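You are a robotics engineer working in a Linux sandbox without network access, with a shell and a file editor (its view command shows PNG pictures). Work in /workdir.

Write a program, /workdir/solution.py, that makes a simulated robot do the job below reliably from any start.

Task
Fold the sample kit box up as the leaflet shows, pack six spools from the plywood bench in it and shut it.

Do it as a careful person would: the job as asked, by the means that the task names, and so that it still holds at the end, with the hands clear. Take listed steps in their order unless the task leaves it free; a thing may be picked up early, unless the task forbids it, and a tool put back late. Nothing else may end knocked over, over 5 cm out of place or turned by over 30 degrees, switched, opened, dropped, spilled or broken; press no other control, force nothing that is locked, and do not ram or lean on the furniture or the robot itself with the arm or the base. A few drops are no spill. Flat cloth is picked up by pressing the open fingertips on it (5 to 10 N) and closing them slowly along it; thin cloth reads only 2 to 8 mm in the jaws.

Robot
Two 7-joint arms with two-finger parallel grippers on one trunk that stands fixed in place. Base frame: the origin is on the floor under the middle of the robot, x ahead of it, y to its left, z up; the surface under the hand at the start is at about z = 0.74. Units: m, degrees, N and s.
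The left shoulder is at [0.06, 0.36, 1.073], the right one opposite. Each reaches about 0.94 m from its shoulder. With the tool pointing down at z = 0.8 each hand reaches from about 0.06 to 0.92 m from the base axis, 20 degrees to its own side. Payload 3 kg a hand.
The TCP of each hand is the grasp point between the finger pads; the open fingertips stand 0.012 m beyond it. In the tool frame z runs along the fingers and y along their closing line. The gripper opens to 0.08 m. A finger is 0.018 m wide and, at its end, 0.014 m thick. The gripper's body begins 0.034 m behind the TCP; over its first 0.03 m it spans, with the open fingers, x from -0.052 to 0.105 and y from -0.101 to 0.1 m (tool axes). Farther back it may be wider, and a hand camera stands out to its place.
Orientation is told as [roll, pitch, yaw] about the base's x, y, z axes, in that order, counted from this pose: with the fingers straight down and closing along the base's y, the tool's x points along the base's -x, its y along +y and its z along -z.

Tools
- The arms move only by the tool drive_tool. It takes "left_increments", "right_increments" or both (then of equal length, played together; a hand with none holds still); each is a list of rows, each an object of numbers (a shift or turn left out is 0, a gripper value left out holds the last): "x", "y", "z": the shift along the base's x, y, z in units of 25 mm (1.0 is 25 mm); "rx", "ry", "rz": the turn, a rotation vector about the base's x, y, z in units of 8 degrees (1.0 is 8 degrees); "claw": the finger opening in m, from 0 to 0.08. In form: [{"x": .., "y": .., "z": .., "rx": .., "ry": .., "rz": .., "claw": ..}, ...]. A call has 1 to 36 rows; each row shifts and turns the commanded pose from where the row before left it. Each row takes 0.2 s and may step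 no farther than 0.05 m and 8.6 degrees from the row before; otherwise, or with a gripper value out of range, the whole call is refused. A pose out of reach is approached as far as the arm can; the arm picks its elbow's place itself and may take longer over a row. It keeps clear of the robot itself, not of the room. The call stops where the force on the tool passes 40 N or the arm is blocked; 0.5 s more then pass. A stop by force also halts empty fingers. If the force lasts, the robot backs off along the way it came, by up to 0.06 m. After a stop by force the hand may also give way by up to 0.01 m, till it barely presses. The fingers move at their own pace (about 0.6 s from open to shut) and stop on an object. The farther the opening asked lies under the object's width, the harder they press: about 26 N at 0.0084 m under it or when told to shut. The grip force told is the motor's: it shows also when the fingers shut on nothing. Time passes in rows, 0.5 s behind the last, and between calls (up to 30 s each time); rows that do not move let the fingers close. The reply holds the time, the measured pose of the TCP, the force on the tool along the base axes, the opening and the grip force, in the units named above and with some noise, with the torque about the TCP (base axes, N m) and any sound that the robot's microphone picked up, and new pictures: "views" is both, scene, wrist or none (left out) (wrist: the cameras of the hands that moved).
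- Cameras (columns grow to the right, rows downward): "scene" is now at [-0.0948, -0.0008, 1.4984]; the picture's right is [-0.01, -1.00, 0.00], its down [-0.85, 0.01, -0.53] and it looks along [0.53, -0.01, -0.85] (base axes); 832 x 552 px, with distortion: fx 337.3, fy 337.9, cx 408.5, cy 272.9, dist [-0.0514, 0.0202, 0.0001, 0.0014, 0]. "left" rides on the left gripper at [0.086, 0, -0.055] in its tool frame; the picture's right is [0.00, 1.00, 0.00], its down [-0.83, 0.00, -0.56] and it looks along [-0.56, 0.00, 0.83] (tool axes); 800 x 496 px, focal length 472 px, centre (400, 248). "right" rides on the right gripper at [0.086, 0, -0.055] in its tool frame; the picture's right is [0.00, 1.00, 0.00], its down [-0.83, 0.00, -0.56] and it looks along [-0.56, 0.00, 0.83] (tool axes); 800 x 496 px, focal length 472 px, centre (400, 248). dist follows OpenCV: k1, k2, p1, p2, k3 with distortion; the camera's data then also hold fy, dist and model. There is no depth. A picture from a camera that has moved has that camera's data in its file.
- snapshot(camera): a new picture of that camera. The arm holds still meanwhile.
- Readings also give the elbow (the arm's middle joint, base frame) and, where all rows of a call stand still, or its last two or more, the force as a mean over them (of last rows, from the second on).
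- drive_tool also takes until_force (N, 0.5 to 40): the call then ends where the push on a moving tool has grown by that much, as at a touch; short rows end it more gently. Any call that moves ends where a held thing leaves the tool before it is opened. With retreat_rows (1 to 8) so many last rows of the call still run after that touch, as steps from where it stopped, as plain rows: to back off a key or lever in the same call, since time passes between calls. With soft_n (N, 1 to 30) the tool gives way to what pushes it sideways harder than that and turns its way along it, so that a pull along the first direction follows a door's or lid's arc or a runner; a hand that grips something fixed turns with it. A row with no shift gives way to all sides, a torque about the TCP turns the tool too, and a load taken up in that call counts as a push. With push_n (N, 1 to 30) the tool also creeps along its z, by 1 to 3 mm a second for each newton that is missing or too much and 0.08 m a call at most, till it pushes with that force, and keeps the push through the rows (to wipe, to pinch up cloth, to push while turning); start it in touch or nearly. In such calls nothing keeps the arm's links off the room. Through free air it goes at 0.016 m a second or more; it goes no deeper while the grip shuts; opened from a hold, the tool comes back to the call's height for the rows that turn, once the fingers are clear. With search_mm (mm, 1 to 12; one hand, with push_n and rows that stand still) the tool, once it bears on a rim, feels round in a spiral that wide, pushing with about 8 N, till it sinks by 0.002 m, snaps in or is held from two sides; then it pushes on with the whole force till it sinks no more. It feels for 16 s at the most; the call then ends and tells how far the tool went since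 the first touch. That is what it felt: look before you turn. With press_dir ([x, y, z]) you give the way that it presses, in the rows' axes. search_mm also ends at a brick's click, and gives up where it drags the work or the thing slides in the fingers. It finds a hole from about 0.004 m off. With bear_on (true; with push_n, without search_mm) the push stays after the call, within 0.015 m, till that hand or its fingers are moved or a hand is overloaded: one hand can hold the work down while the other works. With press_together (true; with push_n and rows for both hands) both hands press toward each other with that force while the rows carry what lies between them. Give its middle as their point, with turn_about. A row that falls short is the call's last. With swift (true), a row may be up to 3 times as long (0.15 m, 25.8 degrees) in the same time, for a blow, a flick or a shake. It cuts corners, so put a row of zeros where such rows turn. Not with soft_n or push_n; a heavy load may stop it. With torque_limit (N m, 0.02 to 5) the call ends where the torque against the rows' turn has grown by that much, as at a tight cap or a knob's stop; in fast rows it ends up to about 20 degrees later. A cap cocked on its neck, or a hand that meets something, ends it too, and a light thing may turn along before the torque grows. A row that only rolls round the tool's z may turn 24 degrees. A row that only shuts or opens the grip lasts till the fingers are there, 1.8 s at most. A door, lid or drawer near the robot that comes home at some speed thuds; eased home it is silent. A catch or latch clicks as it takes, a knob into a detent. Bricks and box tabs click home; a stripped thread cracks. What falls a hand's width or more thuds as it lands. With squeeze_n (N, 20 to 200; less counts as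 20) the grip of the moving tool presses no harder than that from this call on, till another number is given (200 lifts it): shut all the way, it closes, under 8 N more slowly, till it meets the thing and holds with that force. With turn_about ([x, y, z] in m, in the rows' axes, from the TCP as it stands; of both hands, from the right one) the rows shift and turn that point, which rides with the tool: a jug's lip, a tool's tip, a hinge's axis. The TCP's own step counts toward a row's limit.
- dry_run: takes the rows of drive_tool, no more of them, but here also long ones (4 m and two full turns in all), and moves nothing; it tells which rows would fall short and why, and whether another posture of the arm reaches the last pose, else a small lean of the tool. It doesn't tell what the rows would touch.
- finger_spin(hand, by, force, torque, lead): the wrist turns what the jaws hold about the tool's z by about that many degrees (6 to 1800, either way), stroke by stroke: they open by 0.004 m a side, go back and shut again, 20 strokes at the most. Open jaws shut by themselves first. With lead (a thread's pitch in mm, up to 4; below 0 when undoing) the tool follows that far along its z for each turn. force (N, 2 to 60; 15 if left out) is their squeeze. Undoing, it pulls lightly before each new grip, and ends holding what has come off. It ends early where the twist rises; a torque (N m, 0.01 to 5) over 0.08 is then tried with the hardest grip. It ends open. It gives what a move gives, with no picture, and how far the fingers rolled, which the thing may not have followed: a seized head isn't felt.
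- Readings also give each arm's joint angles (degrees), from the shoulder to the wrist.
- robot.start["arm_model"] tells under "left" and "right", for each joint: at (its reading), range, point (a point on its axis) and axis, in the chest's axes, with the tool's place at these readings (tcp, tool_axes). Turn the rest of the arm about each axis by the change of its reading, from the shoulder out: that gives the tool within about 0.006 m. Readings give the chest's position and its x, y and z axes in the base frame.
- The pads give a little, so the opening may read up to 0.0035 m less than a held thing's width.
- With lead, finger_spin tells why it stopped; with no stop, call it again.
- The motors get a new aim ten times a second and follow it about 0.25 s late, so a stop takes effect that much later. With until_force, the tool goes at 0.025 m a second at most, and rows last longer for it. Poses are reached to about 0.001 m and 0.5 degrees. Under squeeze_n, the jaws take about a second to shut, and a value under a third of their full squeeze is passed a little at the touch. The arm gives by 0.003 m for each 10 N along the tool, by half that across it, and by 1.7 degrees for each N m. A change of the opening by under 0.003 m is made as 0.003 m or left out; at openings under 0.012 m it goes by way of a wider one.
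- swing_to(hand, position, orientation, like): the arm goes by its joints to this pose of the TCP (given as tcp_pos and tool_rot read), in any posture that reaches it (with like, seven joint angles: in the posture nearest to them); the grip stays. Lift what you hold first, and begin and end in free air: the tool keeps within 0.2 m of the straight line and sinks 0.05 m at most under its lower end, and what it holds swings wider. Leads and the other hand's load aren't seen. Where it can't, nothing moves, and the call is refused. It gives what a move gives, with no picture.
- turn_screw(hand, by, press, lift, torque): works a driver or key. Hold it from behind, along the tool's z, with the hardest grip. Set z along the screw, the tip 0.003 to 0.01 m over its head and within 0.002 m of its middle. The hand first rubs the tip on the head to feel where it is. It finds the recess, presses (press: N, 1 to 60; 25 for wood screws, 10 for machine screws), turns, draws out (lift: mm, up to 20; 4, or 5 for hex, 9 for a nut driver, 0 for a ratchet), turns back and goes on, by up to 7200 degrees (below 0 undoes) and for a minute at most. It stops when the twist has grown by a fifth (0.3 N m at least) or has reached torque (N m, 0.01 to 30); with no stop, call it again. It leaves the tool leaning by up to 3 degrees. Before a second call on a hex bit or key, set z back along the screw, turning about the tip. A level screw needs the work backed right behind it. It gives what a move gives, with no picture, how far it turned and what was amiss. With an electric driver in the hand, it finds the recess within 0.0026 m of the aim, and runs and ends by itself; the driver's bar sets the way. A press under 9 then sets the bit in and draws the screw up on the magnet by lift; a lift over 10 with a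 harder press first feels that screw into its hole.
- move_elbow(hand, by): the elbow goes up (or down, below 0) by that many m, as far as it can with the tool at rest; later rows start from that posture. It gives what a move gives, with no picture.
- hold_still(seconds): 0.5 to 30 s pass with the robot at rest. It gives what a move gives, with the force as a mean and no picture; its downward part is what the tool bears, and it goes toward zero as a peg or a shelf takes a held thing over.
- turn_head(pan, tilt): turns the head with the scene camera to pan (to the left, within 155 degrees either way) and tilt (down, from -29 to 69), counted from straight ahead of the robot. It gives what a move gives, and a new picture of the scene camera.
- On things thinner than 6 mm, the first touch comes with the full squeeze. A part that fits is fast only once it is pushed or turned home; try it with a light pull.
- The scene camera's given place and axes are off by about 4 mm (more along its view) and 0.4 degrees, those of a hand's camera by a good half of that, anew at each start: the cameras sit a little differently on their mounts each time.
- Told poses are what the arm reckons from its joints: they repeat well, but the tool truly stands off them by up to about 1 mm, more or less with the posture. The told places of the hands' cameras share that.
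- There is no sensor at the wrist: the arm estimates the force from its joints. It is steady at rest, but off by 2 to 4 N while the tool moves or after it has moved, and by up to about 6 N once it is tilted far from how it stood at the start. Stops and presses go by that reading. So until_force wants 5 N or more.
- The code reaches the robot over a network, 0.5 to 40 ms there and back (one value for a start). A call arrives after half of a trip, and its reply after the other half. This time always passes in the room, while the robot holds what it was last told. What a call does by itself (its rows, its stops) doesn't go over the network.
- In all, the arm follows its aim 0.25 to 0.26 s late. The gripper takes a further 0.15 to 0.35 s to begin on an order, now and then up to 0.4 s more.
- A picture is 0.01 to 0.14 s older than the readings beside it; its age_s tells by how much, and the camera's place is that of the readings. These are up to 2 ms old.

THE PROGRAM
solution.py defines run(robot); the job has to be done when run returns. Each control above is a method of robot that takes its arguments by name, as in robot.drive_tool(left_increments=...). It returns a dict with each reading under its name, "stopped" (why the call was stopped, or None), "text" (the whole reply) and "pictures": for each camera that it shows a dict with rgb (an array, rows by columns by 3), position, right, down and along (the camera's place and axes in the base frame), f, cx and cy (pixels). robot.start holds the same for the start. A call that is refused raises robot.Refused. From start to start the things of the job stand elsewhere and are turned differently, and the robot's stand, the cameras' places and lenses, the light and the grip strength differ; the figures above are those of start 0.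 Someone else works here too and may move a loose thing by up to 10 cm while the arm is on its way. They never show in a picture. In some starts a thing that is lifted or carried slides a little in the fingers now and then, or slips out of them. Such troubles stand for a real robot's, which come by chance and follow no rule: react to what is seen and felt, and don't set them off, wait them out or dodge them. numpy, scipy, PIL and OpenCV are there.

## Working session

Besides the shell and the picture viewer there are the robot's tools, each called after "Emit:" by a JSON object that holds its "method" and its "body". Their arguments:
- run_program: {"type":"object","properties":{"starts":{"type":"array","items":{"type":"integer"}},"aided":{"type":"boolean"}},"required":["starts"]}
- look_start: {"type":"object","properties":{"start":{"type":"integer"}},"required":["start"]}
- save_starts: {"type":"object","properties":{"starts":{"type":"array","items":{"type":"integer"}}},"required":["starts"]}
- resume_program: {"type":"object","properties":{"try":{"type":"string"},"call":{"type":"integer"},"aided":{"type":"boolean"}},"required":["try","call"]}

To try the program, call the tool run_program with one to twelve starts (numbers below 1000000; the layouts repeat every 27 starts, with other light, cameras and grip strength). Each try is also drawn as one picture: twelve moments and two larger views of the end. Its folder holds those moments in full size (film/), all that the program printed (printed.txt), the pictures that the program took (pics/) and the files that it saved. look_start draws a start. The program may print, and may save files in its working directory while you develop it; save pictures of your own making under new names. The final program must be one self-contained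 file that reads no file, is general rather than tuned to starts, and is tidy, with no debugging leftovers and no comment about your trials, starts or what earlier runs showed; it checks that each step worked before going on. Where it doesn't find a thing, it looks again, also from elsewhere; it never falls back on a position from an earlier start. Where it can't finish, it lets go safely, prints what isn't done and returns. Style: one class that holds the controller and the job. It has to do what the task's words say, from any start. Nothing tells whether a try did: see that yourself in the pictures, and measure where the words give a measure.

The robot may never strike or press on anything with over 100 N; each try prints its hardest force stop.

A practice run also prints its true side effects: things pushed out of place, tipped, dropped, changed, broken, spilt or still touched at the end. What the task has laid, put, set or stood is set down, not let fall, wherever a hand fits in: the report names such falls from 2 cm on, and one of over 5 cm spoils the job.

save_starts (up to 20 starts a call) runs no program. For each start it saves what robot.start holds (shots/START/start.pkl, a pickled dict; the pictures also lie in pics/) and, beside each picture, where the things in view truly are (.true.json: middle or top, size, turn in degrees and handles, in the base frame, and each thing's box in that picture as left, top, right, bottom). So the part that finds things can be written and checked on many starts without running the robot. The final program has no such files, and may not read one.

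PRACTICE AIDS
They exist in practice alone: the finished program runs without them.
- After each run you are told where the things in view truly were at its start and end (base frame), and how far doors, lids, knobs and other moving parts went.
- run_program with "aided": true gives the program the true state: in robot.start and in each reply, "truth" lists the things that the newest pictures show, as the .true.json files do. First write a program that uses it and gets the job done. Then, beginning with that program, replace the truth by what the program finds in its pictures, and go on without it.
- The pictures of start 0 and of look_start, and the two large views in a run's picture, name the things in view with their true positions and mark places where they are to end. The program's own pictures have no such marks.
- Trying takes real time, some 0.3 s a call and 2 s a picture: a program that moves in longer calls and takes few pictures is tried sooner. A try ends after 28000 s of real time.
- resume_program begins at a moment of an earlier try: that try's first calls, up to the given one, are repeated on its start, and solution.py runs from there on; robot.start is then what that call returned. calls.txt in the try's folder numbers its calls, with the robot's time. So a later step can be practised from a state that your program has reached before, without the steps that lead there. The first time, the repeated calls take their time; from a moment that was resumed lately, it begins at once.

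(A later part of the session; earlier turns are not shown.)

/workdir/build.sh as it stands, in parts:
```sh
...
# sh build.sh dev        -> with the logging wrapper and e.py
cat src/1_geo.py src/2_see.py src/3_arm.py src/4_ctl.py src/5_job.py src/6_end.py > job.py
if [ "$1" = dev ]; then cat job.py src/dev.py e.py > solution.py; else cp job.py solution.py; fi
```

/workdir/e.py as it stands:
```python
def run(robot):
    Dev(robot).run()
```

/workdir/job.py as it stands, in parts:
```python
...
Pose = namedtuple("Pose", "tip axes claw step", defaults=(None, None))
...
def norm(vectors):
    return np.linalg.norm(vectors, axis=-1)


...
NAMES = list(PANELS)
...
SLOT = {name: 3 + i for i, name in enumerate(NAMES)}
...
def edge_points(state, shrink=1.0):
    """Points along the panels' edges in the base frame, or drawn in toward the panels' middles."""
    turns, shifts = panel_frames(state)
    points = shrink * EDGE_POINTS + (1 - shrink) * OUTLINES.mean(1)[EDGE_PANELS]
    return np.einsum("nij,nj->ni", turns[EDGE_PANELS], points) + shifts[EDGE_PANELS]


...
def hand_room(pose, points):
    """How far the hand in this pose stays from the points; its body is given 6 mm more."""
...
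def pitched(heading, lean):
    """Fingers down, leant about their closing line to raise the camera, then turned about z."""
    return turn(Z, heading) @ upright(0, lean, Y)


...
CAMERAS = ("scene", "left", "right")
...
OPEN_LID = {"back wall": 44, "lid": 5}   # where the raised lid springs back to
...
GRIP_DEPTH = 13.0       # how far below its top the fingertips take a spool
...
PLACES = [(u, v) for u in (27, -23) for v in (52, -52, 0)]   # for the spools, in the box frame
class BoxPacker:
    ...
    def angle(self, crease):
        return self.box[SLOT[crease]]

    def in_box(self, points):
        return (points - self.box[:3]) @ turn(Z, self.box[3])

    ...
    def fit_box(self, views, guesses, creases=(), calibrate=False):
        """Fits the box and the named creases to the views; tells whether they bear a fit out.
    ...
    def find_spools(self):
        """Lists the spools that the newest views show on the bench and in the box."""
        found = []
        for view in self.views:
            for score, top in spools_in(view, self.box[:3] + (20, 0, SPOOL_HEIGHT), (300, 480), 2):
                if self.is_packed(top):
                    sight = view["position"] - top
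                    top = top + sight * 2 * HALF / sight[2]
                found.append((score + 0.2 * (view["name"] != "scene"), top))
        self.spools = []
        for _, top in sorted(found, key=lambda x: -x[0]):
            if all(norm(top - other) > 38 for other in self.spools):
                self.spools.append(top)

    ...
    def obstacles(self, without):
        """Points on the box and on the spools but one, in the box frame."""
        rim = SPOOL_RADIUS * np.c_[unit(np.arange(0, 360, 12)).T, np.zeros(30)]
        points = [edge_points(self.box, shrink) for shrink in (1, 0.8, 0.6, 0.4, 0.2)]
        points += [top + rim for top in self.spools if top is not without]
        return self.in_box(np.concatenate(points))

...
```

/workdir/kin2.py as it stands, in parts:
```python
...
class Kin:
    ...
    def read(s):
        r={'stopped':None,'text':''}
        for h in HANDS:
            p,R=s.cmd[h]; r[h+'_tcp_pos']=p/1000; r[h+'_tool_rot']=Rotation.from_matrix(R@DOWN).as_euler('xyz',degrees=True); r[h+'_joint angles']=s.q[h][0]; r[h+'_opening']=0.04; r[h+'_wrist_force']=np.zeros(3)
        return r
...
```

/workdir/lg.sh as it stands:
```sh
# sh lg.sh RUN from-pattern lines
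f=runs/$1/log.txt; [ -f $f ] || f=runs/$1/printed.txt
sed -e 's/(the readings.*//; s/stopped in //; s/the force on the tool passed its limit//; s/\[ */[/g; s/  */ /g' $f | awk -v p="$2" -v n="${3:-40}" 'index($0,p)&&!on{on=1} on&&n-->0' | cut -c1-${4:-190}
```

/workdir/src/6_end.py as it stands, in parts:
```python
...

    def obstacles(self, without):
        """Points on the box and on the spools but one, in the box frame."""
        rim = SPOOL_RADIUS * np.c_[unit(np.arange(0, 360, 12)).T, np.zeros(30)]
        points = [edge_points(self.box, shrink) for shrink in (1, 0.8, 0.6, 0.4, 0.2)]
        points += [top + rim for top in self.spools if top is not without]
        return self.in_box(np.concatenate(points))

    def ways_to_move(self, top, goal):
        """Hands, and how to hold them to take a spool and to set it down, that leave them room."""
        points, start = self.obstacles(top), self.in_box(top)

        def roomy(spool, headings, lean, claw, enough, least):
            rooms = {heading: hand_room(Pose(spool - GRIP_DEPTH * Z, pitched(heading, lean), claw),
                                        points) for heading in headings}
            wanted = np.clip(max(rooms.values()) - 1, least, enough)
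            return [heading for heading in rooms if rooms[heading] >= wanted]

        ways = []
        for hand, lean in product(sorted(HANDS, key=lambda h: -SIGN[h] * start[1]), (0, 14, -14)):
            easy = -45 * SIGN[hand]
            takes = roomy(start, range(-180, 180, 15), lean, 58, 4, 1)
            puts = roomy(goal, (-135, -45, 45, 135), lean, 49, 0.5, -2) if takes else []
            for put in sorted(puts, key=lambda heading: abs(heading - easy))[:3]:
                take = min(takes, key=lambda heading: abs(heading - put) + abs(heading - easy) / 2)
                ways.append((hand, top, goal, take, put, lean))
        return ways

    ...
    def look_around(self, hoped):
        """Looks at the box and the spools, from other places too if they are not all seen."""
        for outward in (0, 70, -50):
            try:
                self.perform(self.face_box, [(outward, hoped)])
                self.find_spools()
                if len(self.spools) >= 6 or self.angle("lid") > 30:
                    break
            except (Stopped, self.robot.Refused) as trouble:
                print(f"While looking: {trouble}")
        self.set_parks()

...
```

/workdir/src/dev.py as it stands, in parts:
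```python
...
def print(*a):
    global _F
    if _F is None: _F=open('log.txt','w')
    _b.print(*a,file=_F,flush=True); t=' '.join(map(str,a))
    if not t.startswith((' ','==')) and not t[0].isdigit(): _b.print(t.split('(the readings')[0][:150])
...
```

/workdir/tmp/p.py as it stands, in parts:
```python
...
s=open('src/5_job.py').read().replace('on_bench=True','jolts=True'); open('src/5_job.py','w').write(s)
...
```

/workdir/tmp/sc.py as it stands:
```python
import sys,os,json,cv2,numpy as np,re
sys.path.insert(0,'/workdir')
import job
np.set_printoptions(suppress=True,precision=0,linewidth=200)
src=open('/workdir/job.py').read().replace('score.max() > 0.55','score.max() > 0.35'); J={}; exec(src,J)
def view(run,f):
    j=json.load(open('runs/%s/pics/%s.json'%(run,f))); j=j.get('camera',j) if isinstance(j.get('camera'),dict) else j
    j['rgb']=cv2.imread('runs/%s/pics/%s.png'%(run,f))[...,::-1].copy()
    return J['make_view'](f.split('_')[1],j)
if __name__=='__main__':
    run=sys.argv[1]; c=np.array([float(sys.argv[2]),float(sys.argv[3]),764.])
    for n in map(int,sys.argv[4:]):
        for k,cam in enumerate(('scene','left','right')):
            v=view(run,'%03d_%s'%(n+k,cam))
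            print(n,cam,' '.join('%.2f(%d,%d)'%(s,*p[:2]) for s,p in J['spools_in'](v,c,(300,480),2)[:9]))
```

```bash
cd /workdir
cat > tmp/rm.py <<'EOF'
import sys; sys.path.insert(0,'/workdir'); sys.path.insert(0,'/workdir/tmp')
from job import *
import job, sc
np.set_printoptions(suppress=True,precision=1,linewidth=200)
def state(x,y,hd,bw=44,lid=5,wing=88):
    b=np.r_[x,y,740.,hd,np.zeros(len(NAMES)-1)]
    for n in NAMES[1:]: b[SLOT[n]]=86 if 'ear' in n else 89
    for n,v in {'back wall':bw,'lid':lid,'flap':60,'left wing':wing,'right wing':wing}.items(): b[SLOT[n]]=v
    return b
class J(BoxPacker):
    def __init__(s): s.mounts={n:np.zeros(6) for n in CAMERAS}; s.spools=[]
if __name__=='__main__':
  j=J()
  for n,x,y in ((432,450,80),(557,450,80),(561,450,80),(627,490,150)):
    j.box=state(x,y,-25); j.mounts={n:np.zeros(6) for n in CAMERAS}
    V=[sc.view('066_start239','%03d_%s'%(n+k,c)) for k,c in enumerate(CAMERAS)]
    cr=['back wall','lid','left wing','right wing','flap','left back ear','right back ear']
    ok=j.fit_box(V,[j.box.copy()],cr,calibrate=True)
    print(n,ok,j.box[:4],{c:round(j.angle(c)) for c in cr})
  for bw,lid in ((44,5),(50,5),(55,5),(60,5),(65,5),(60,12),(70,5)):
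    j.box=state(0,0,0,bw,lid); out=[]
    for pl in PLACES[:3]:
        j.spools=[j.box[:3]+(*p,26.7) for p in PLACES if p!=pl]; P=j.obstacles(None)
        out.append([max(hand_room(Pose(np.array([*pl,26.7-GRIP_DEPTH]),pitched(h,lean),49),P) for h in (-135,-45,45,135)) for lean in (0,14,-14,24,-24)])
    print(bw,lid,*np.array(out))
EOF
python3 tmp/rm.py
```

```text
432 True [445.1  77.9 740.  -24.4] {'back wall': 47, 'lid': 12, 'left wing': 100, 'right wing': 92, 'flap': 52, 'left back ear': 88, 'right back ear': 87}
557 True [445.1  77.9 740.  -24.5] {'back wall': 47, 'lid': 12, 'left wing': 100, 'right wing': 89, 'flap': 52, 'left back ear': 87, 'right back ear': 86}
561 True [445.2  78.  740.  -24.5] {'back wall': 47, 'lid': 11, 'left wing': 100, 'right wing': 89, 'flap': 52, 'left back ear': 87, 'right back ear': 86}
627 True [484.2 146.2 740.  -25.4] {'back wall': 44, 'lid': 11, 'left wing': 100, 'right wing': 89, 'flap': 52, 'left back ear': 88, 'right back ear': 86}
44 5 [ -1.   -0.4  -4.3  -6.5 -10.8] [ -1.   -0.4  -4.3  -6.6 -10.8] [  4.4  -0.5  -8.6  -6.7 -12.8]
50 5 [ -5.6  -5.4  -5.4  -6.5 -10.8] [ -5.5  -5.4  -5.4  -6.6 -10.8] [ -0.3  -0.5  -8.6  -6.7 -12.8]
55 5 [ -9.7  -9.2  -8.5  -6.5 -10.8] [ -9.7  -9.2  -8.5  -6.6 -10.8] [ -3.9  -2.7  -8.6  -6.7 -12.8]
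60 5 [-14.1 -12.9  -8.5  -7.  -10.8] [-14.  -12.9  -8.5  -7.  -10.8] [ -7.6  -6.8  -8.6  -6.8 -12.8]
65 5 [-18.6 -12.9 -10.7  -7.8 -10.8] [-18.6 -12.9 -11.4  -7.8 -10.8] [-11.  -12.3 -12.3 -12.3 -12.8]
60 12 [-17.2 -12.9  -9.6  -7.4 -10.8] [-17.1 -12.9 -10.2  -7.4 -10.8] [-12.3 -11.2 -11.2 -11.2 -12.8]
70 5 [-23.6 -15.4 -15.4 -11.  -11.9] [-23.6 -15.4 -15.4 -11.  -11.9] [-22.8 -17.8 -17.8 -17.8 -17.8]
```

```bash
cd /workdir
grep -h "BW=" runs/06[01]_*/log.txt | grep -o "BW=[0-9]*.*LID=[-0-9]*" | sed 's/(?)\[[0-9/]*\]//' | awk -F'[= ]' '$2<70{print $2+$4}' | sort -n | uniq -c | tr '\n' ' '; echo; grep -h "  spools " runs/06[01]_*/log.txt | sort | uniq -c
cat > tmp/st.py <<'EOF'
import sys,os; sys.path.insert(0,'/workdir/tmp'); sys.path.insert(0,'/workdir')
import sc,numpy as np,cv2,pickle
from multiprocessing import Pool
cv2.setNumThreads(1)
def one(run):
    fs=sorted(int(f[:-10]) for f in os.listdir('runs/%s/pics'%run) if f.endswith('_scene.png'))
    R=[]
    for n in fs[-10:-2]:
        F=[]
        for k,c in enumerate(('scene','left','right')):
            v=sc.view(run,'%03d_%s'%(n+k,c))
            F+=[(s,p,c) for s,p in sc.J['spools_in'](v,np.array([480,-30,764.]),(280,460),2)]
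        S=[]
        for s,p,c in sorted(F,key=lambda x:-x[0]):
            if all(np.linalg.norm(p-q)>38 for _,q,_ in S): S.append((s,p,c))
        R.append((run,n,[x[0] for x in S]+[0]*7))
    return R
if __name__=='__main__':
    runs=[r for r in sorted(os.listdir('runs')) if r[:3] in('060','061','063','064','066')]
    R=sum(Pool(os.cpu_count()).map(one,runs),[])
    print(len(R),'6th lowest:',[(r[0][4:],r[1],round(r[2][5],2)) for r in sorted(R,key=lambda r:r[2][5])[:10]])
    print('7th highest:',[(r[0][4:],r[1],round(r[2][6],2)) for r in sorted(R,key=lambda r:-r[2][6])[:10]])
EOF
time OMP_NUM_THREADS=1 OPENBLAS_NUM_THREADS=1 python3 tmp/st.py
```

```text
      1 0       1 3       1 33      10 42      14 43       2 44       9 45     117 46      83 47      15 48      11 49 
     14   spools 0
     10   spools 1
      4   spools 5
      2   spools 7
480 6th lowest: [('start116', 302, 0), ('start230', 308, 0), ('start302', 382, 0), ('start302', 386, 0), ('start302', 391, 0), ('start305', 296, 0), ('start225', 338, 0.36), ('start236', 298, 0.36), ('start224', 319, 0.37), ('start306', 299, 0.37)]
7th highest: [('start110', 305, 0.6), ('start233', 287, 0.58), ('start119', 289, 0.58), ('start233', 325, 0.55), ('start303', 398, 0.54), ('start303', 411, 0.53), ('start235', 371, 0.52), ('start304', 297, 0.52), ('start235', 397, 0.52), ('start303', 377, 0.52)]
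real	2m33.394s
user	4m10.916s
sys	0m11.314s
```

```bash
cd /workdir; python3 - <<'EOF'
def sub(p,a,b):
    s=open(p).read(); assert s.count(a)==1,(p,a); open(p,'w').write(s.replace(a,b))
sub('src/5_job.py','''        """Lists the spools that the newest views show on the bench and in the box."""''','''        """Lists the six clearest spools that the newest views show on the bench and in the box."""''')
sub('src/5_job.py','''            if all(norm(top - other) > 38 for other in self.spools):''','''            if len(self.spools) < 6 and all(norm(top - other) > 38 for other in self.spools):''')
sub('src/6_end.py','''    def obstacles(self, without):
        """Points on the box and on the spools but one, in the box frame."""''','''    def obstacles(self, state, without):
        """Points on the box in this state and on the spools but one, in the box frame."""''')
sub('src/6_end.py','''edge_points(self.box, shrink) for shrink''','''edge_points(state, shrink) for shrink''')
sub('src/6_end.py','''        points, start = self.obstacles(top), self.in_box(top)

        def roomy(spool, headings, lean, claw, enough, least):''','''        eased = self.box.copy()  # a lid that stands steeper than usual gives way to the hand
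        for crease, angle in OPEN_LID.items():
            eased[SLOT[crease]] = min(self.angle(crease), angle)
        taking, putting = self.obstacles(self.box, top), self.obstacles(eased, top)
        start = self.in_box(top)

        def roomy(points, spool, headings, lean, claw, enough, least):''')
sub('src/6_end.py','''roomy(start, range(''','''roomy(taking, start, range(''')
sub('src/6_end.py','''roomy(goal, (-135''','''roomy(putting, goal, (-135''')
sub('src/6_end.py','''if len(self.spools) >= 6 or''','''if len(self.spools) == 6 or''')
EOF
printf 'def run(robot):\n    Dev(robot).run()\n' > e.py; sh build.sh dev; awk 'length>100' job.py | wc -l; diff job.py tmp/good066/job.py | grep -c '^<'
```

```text
0
14
```

Emit:
{"method": "run_program", "body": {"starts": [239,302,303], "aided": false}}

```text
start 239: the program ran to its end; ended at 905 s after 486 calls; force stops 3, the hardest at 40 N; side effects: none; picture: runs/067_start239/film.png
truly, at the start (base frame, m): sample kit box middle [0.45, 0.061, 0.741], turned -110.0 degrees; spool middle [0.458, 0.317, 0.752], turned -48.0 degrees; sample kit box inside top [0.452, 0.06, 0.743], turned -110.0 degrees; spool middle [0.338, -0.191, 0.752], turned 18.0 degrees; spool middle [0.548, -0.212, 0.752], turned 66.0 degrees; spool middle [0.49, 0.234, 0.752], turned -51.0 degrees; spool middle [0.454, -0.283, 0.752], turned -21.0 degrees; spool middle [0.315, 0.261, 0.752], turned -106.0 degrees; sample kit box right lid wing middle [0.586, -0.102, 0.741], turned to 0.0 degrees (shut 90.0, open 0.0); sample kit box right back ear middle [0.497, -0.079, 0.741], turned to 0.0 degrees (shut 90.0, open 0.0); sample kit box left side middle [0.49, 0.169, 0.741], turned to 0.0 degrees (shut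 90.0, open 0.0); sample kit box left front ear middle [0.4, 0.202, 0.741], turned to -0.0 degrees (shut 90.0, open 0.0); sample kit box lid flap middle [0.699, -0.03, 0.741], turned to 0.0 degrees (shut 90.0, open 0.0); sample kit box lid middle [0.62, -0.002, 0.741], turned to 0.0 degrees (shut 90.0, open 0.0); sample kit box left back ear middle [0.577, 0.137, 0.741], turned to 0.0 degrees (shut 90.0, open 0.0); sample kit box back wall middle [0.538, 0.029, 0.741], turned to -0.0 degrees (shut 90.0, open 0.0)
truly, at the end (base frame, m): sample kit box middle [0.45, 0.061, 0.741], turned -108.0 degrees; sample kit box inside top [0.452, 0.061, 0.743], turned -108.0 degrees; sample kit box left side middle [0.48, 0.151, 0.763], turned to 89.6 degrees (shut 90.0, open 0.0); sample kit box right back ear middle [0.493, -0.026, 0.763], turned to 89.4 degrees (shut 90.0, open 0.0); sample kit box left lid wing middle [0.482, 0.143, 0.765], turned to 96.9 degrees (shut 90.0, open 0.0); sample kit box right lid wing middle [0.428, -0.023, 0.765], turned to 96.5 degrees (shut 90.0, open 0.0); sample kit box right side middle [0.421, -0.028, 0.763], turned to 89.9 degrees (shut 90.0, open 0.0); sample kit box wall top middle [0.385, 0.083, 0.784], turned to 91.7 degrees (shut 90.0, open 0.0); sample kit box lid middle [0.457, 0.059, 0.781], turned to 95.3 degrees (shut 90.0, open 0.0); sample kit box back wall middle [0.519, 0.039, 0.763], turned to 87.3 degrees (shut 90.0, open 0.0); sample kit box inner wall middle [0.389, 0.082, 0.763], turned to 87.4 degrees (shut 90.0, open 0.0); sample kit box front wall middle [0.382, 0.084, 0.763], turned to 89.3 degrees (shut 90.0, open 0.0); sample kit box lid flap middle [0.393, 0.08, 0.761], turned to 84.2 degrees (shut 90.0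, open 0.0)
truly, parts that move: sample kit box right lid wing turns from 90 (shut) to 0 (open) degrees: 0 at the start, 0 to 164.6 on the way, 96.5 at the end; sample kit box right back ear turns from 90 (shut) to 0 (open) degrees: 0 at the start, -12.8 to 150 on the way, 89.4 at the end; sample kit box left side turns from 90 (shut) to 0 (open) degrees: 0 at the start, 0 to 146.4 on the way, 89.6 at the end; sample kit box left front ear turns from 90 (shut) to 0 (open) degrees: -0 at the start, -27.9 to 149.9 on the way, 89.5 at the end; sample kit box lid flap turns from 90 (shut) to 0 (open) degrees: 0 at the start, 0 to 110.7 on the way, 84.2 at the end; sample kit box lid turns from 90 (shut) to 0 (open) degrees: 0 at the start, -1.3 to 95.3 on the way, 95.3 at the end; sample kit box left back ear turns from 90 (shut) to 0 (open) degrees: 0 at the start, -12.7 to 150.6 on the way, 89.3 at the end; sample kit box back wall turns from 90 (shut) to 0 (open) degrees: -0 at the start, -0.1 to 90.6 on the way, 87.3 at the end
folding the lid's left wing: stopped in row 2 (left hand): the force on the tool passed its limit at 40 N 
folding the lid's left wing: stopped in row 2 (left hand): the force on the tool passed its limit at 40 N 
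The box is folded, packed and shut.
end call 486 t904 cpu89

start 302: the program ran to its end; ended at 799 s after 437 calls; force stops 2, the hardest at 40 N; side effects: none; picture: runs/067_start302/film.png
truly, at the start (base frame, m): sample kit box middle [0.418, 0.0, 0.741], turned -70.0 degrees; spool middle [0.502, -0.192, 0.752], turned 44.0 degrees; sample kit box inside top [0.42, 0.0, 0.743], turned -70.0 degrees; spool middle [0.331, -0.187, 0.752], turned 3.0 degrees; spool middle [0.509, 0.251, 0.752], turned -78.0 degrees; spool middle [0.419, 0.307, 0.752], turned -28.0 degrees; spool middle [0.409, -0.194, 0.752], turned 4.0 degrees; spool middle [0.349, 0.224, 0.752], turned -112.0 degrees; sample kit box right back ear middle [0.545, -0.077, 0.741], turned to 0.0 degrees (shut 90.0, open 0.0); sample kit box right side middle [0.458, -0.109, 0.741], turned to 0.0 degrees (shut 90.0, open 0.0); sample kit box right lid wing middle [0.627, -0.037, 0.741], turned to 0.0 degrees (shut 90.0, open 0.0); sample kit box right front ear middle [0.368, -0.141, 0.741], turned to -0.0 degrees (shut 90.0, open 0.0); sample kit box back wall middle [0.506, 0.031, 0.741], turned to -0.0 degrees (shut 90.0, open 0.0); sample kit box left lid wing middle [0.556, 0.162, 0.741], turned to 0.0 degrees (shut 90.0, open 0.0); sample kit box lid middle [0.589, 0.061, 0.741], turned to 0.0 degrees (shut 90.0, open 0.0); sample kit box front wall middle [0.331, -0.032, 0.741], turned to -0.0 degrees (shut 90.0, open 0.0)
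truly, at the end (base frame, m): sample kit box middle [0.421, -0.003, 0.741], turned -68.0 degrees; sample kit box inside top [0.422, -0.003, 0.743], turned -68.0 degrees; sample kit box left back ear middle [0.458, 0.087, 0.763], turned to 89.4 degrees (shut 90.0, open 0.0); sample kit box right side middle [0.455, -0.091, 0.763], turned to 89.6 degrees (shut 90.0, open 0.0); sample kit box right lid wing middle [0.457, -0.083, 0.766], turned to 97.6 degrees (shut 90.0, open 0.0); sample kit box left lid wing middle [0.393, 0.08, 0.766], turned to 97.8 degrees (shut 90.0, open 0.0); sample kit box left side middle [0.386, 0.084, 0.763], turned to 90.1 degrees (shut 90.0, open 0.0); sample kit box back wall middle [0.488, 0.024, 0.763], turned to 87.4 degrees (shut 90.0, open 0.0); sample kit box lid middle [0.427, -0.001, 0.782], turned to 95.0 degrees (shut 90.0, open 0.0); sample kit box wall top middle [0.357, -0.029, 0.785], turned to 85.8 degrees (shut 90.0, open 0.0); sample kit box inner wall middle [0.36, -0.027, 0.764], turned to 93.2 degrees (shut 90.0, open 0.0); sample kit box front wall middle [0.354, -0.03, 0.763], turned to 89.3 degrees (shut 90.0, open 0.0); sample kit box lid flap middle [0.365, -0.026, 0.762], turned to 84.6 degrees (shut 90.0, open 0.0)
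truly, parts that move: sample kit box right back ear turns from 90 (shut) to 0 (open) degrees: 0 at the start, -12.9 to 150.3 on the way, 89.3 at the end; sample kit box right side turns from 90 (shut) to 0 (open) degrees: 0 at the start, 0 to 146.6 on the way, 89.6 at the end; sample kit box right lid wing turns from 90 (shut) to 0 (open) degrees: 0 at the start, 0 to 166.6 on the way, 97.6 at the end; sample kit box right front ear turns from 90 (shut) to 0 (open) degrees: -0 at the start, -28 to 150 on the way, 89.5 at the end; sample kit box back wall turns from 90 (shut) to 0 (open) degrees: -0 at the start, -0.7 to 90.6 on the way, 87.4 at the end; sample kit box left lid wing turns from 90 (shut) to 0 (open) degrees: 0 at the start, 0 to 167.4 on the way, 97.8 at the end; sample kit box lid turns from 90 (shut) to 0 (open) degrees: 0 at the start, -0.5 to 95 on the way, 95 at the end; sample kit box front wall turns from 90 (shut) to 0 (open) degrees: -0 at the start, -0 to 91 on the way, 89.3 at the end
The box is folded, packed and shut.
end call 437 t799 cpu74

start 303: the program ran to its end; ended at 808 s after 444 calls; force stops 4, the hardest at 40 N; side effects: none; picture: runs/067_start303/film.png
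truly, at the start (base frame, m): sample kit box middle [0.375, 0.012, 0.741], turned -75.0 degrees; spool middle [0.268, 0.187, 0.752], turned -70.0 degrees; sample kit box inside top [0.376, 0.012, 0.743], turned -75.0 degrees; spool middle [0.361, 0.208, 0.752], turned -94.0 degrees; spool middle [0.519, -0.243, 0.752], turned 64.0 degrees; spool middle [0.441, -0.331, 0.752], turned 44.0 degrees; spool middle [0.443, 0.193, 0.752], turned -44.0 degrees; spool middle [0.265, -0.224, 0.752], turned -49.0 degrees; sample kit box left lid wing middle [0.525, 0.161, 0.741], turned to 0.0 degrees (shut 90.0, open 0.0); sample kit box right back ear middle [0.494, -0.076, 0.741], turned to 0.0 degrees (shut 90.0, open 0.0); sample kit box right side middle [0.405, -0.1, 0.741], turned to 0.0 degrees (shut 90.0, open 0.0); sample kit box lid middle [0.55, 0.058, 0.741], turned to 0.0 degrees (shut 90.0, open 0.0); sample kit box lid flap middle [0.631, 0.08, 0.741], turned to 0.0 degrees (shut 90.0, open 0.0); sample kit box left back ear middle [0.435, 0.147, 0.741], turned to 0.0 degrees (shut 90.0, open 0.0); sample kit box back wall middle [0.465, 0.036, 0.741], turned to -0.0 degrees (shut 90.0, open 0.0); sample kit box right lid wing middle [0.58, -0.043, 0.741], turned to 0.0 degrees (shut 90.0, open 0.0)
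truly, at the end (base frame, m): sample kit box middle [0.37, 0.01, 0.741], turned -75.0 degrees; sample kit box inside top [0.371, 0.011, 0.743], turned -75.0 degrees; sample kit box left back ear middle [0.418, 0.096, 0.763], turned to 89.3 degrees (shut 90.0, open 0.0); sample kit box right side middle [0.394, -0.08, 0.763], turned to 89.5 degrees (shut 90.0, open 0.0); sample kit box right lid wing middle [0.398, -0.073, 0.766], turned to 94.4 degrees (shut 90.0, open 0.0); sample kit box left lid wing middle [0.351, 0.097, 0.766], turned to 93.6 degrees (shut 90.0, open 0.0); sample kit box left side middle [0.345, 0.101, 0.763], turned to 89.8 degrees (shut 90.0, open 0.0); sample kit box back wall middle [0.44, 0.029, 0.763], turned to 87.2 degrees (shut 90.0, open 0.0); sample kit box lid middle [0.377, 0.012, 0.782], turned to 94.8 degrees (shut 90.0, open 0.0); sample kit box wall top middle [0.304, -0.007, 0.785], turned to 90.5 degrees (shut 90.0, open 0.0); sample kit box lid flap middle [0.312, -0.005, 0.762], turned to 84.7 degrees (shut 90.0, open 0.0); sample kit box inner wall middle [0.307, -0.006, 0.763], turned to 88.6 degrees (shut 90.0, open 0.0); sample kit box front wall middle [0.3, -0.008, 0.763], turned to 89.3 degrees (shut 90.0, open 0.0); box leaflet middle [0.789, -0.03, 0.873], turned -90.0 degrees
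truly, parts that move: sample kit box left lid wing turns from 90 (shut) to 0 (open) degrees: 0 at the start, -0.1 to 163.9 on the way, 93.6 at the end; sample kit box right back ear turns from 90 (shut) to 0 (open) degrees: 0 at the start, -34.4 to 149.7 on the way, 89.3 at the end; sample kit box right side turns from 90 (shut) to 0 (open) degrees: 0 at the start, 0 to 148 on the way, 89.5 at the end; sample kit box lid turns from 90 (shut) to 0 (open) degrees: 0 at the start, -0.4 to 94.8 on the way, 94.8 at the end; sample kit box lid flap turns from 90 (shut) to 0 (open) degrees: 0 at the start, 0 to 112.4 on the way, 84.7 at the end; sample kit box left back ear turns from 90 (shut) to 0 (open) degrees: 0 at the start, -12.9 to 150.4 on the way, 89.3 at the end; sample kit box back wall turns from 90 (shut) to 0 (open) degrees: -0 at the start, -1.3 to 90.6 on the way, 87.2 at the end; sample kit box right lid wing turns from 90 (shut) to 0 (open) degrees: 0 at the start, 0 to 163.9 on the way, 94.4 at the end
The box is folded, packed and shut.
end call 444 t808 cpu81
```

```bash
cd /workdir; ls; cat build.sh; wc -l src/*.py; sh lg.sh 067_start239 "left wing" 20
```

```text
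__pycache__
arm.py
build.sh
dev.py
dv.py
e.py
ed.py
f.sh
flow.py
g.sh
job.py
k1.py
k2.py
k3.py
k4.py
k5.py
kin.py
kin2.py
kk.sh
lg.sh
lib.py
lid.py
lw.sh
m2.py
mk.sh
mont.py
old_front.py
old_lid.py
old_lid2.py
ov.py
p1.py
p2.py
p3.py
p4.py
pics
pv.py
rp.py
runs
shots
sim.py
solution.py
src
start0
steps.py
t1.py
t2.py
t3.py
t4.py
t5.py
tab.py
tmp
tt.py
x0.py
x1.py
# sh build.sh            -> final solution.py
# sh build.sh dev        -> with the logging wrapper and e.py
cat src/1_geo.py src/2_see.py src/3_arm.py src/4_ctl.py src/5_job.py src/6_end.py > job.py
if [ "$1" = dev ]; then cat job.py src/dev.py e.py > solution.py; else cp job.py solution.py; fi
  168 src/1_geo.py
  263 src/2_see.py
  171 src/3_arm.py
  406 src/4_ctl.py
  414 src/5_job.py
  357 src/6_end.py
   99 src/dev.py
 1878 total
== folding the lid's left wing (call 197, t360)
 fold_wing['left', 20, 0] merits[-61, -41, -27]
206 t380 L[197.6 170.9 110.4] F[1 0 0] o30.0 R[-30.1 -11.5 86.2] F[1 -1 0] o70.0 
 fit@209 ok 340/401 [458.8 59.8 740.9 -20.7]
210 t382 L[200. 172. 100.9] F[1 -1 -2] o30.0 R[-27.9 -10.9 82.3] F[1 0 0] o70.0 STOP row 2 (left hand): at 40 N 
folding the lid's left wing: row 2 (left hand): at 40 N 
211 t386 L[182.2 215.4 117.8] F[-1 0 -2] o40.3 
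212 t390 R[-35.8 -11.2 134.3] F[1 -1 -1] o79.9 
213 t392 L[-73.1 227. 245.6] F[-2 0 -4] o40.3 R[100.5 -229.7 238.4] F[1 -1 1] o79.9 
220 t404 L[-77.6 237.5 238.1] F[0 0 -1] o79.9 R[99. -229.2 238. ] F[0 -1 0] o79.9 
 fit@223 ok***** 815/960 [461.3 59.6 740.9 -20.8] BW=43(?)[39/50] LID=0(?)[14/18] lw=-0(?)[84/96]
 fold_wing['left', 20, 1] merits[-62, -41, -28]
230 t422 L[197.1 171. 110.2] F[-2 1 0] o29.7 R[-29.5 -12.3 86.5] F[0 -1 -1] o70.0 
 fit@233 ok 312/347 [459.2 59.7 740.9 -20.9]
234 t424 L[199.1 171.4 99.1] F[0 0 -1] o29.7 R[-29.1 -11.1 80.5] F[0 0 -1] o70.0 STOP row 2 (left hand): at 40 N 
folding the lid's left wing: row 2 (left hand): at 40 N 
235 t427 L[181. 215.7 116.3] F[1 -2 -3] o39.6 
236 t431 R[-36.1 -11.9 132.5] F[1 0 -2] o79.9 
237 t433 L[-74.8 225.9 246.3] F[0 -1 -2] o39.6 R[101.6 -230.3 238.2] F[0 0 -1] o79.9 
244 t445 L[-79.3 237.3 238. ] F[0 0 -1] o79.5 R[99.7 -229.2 238.5] F[1 -1 0] o79.9 
```

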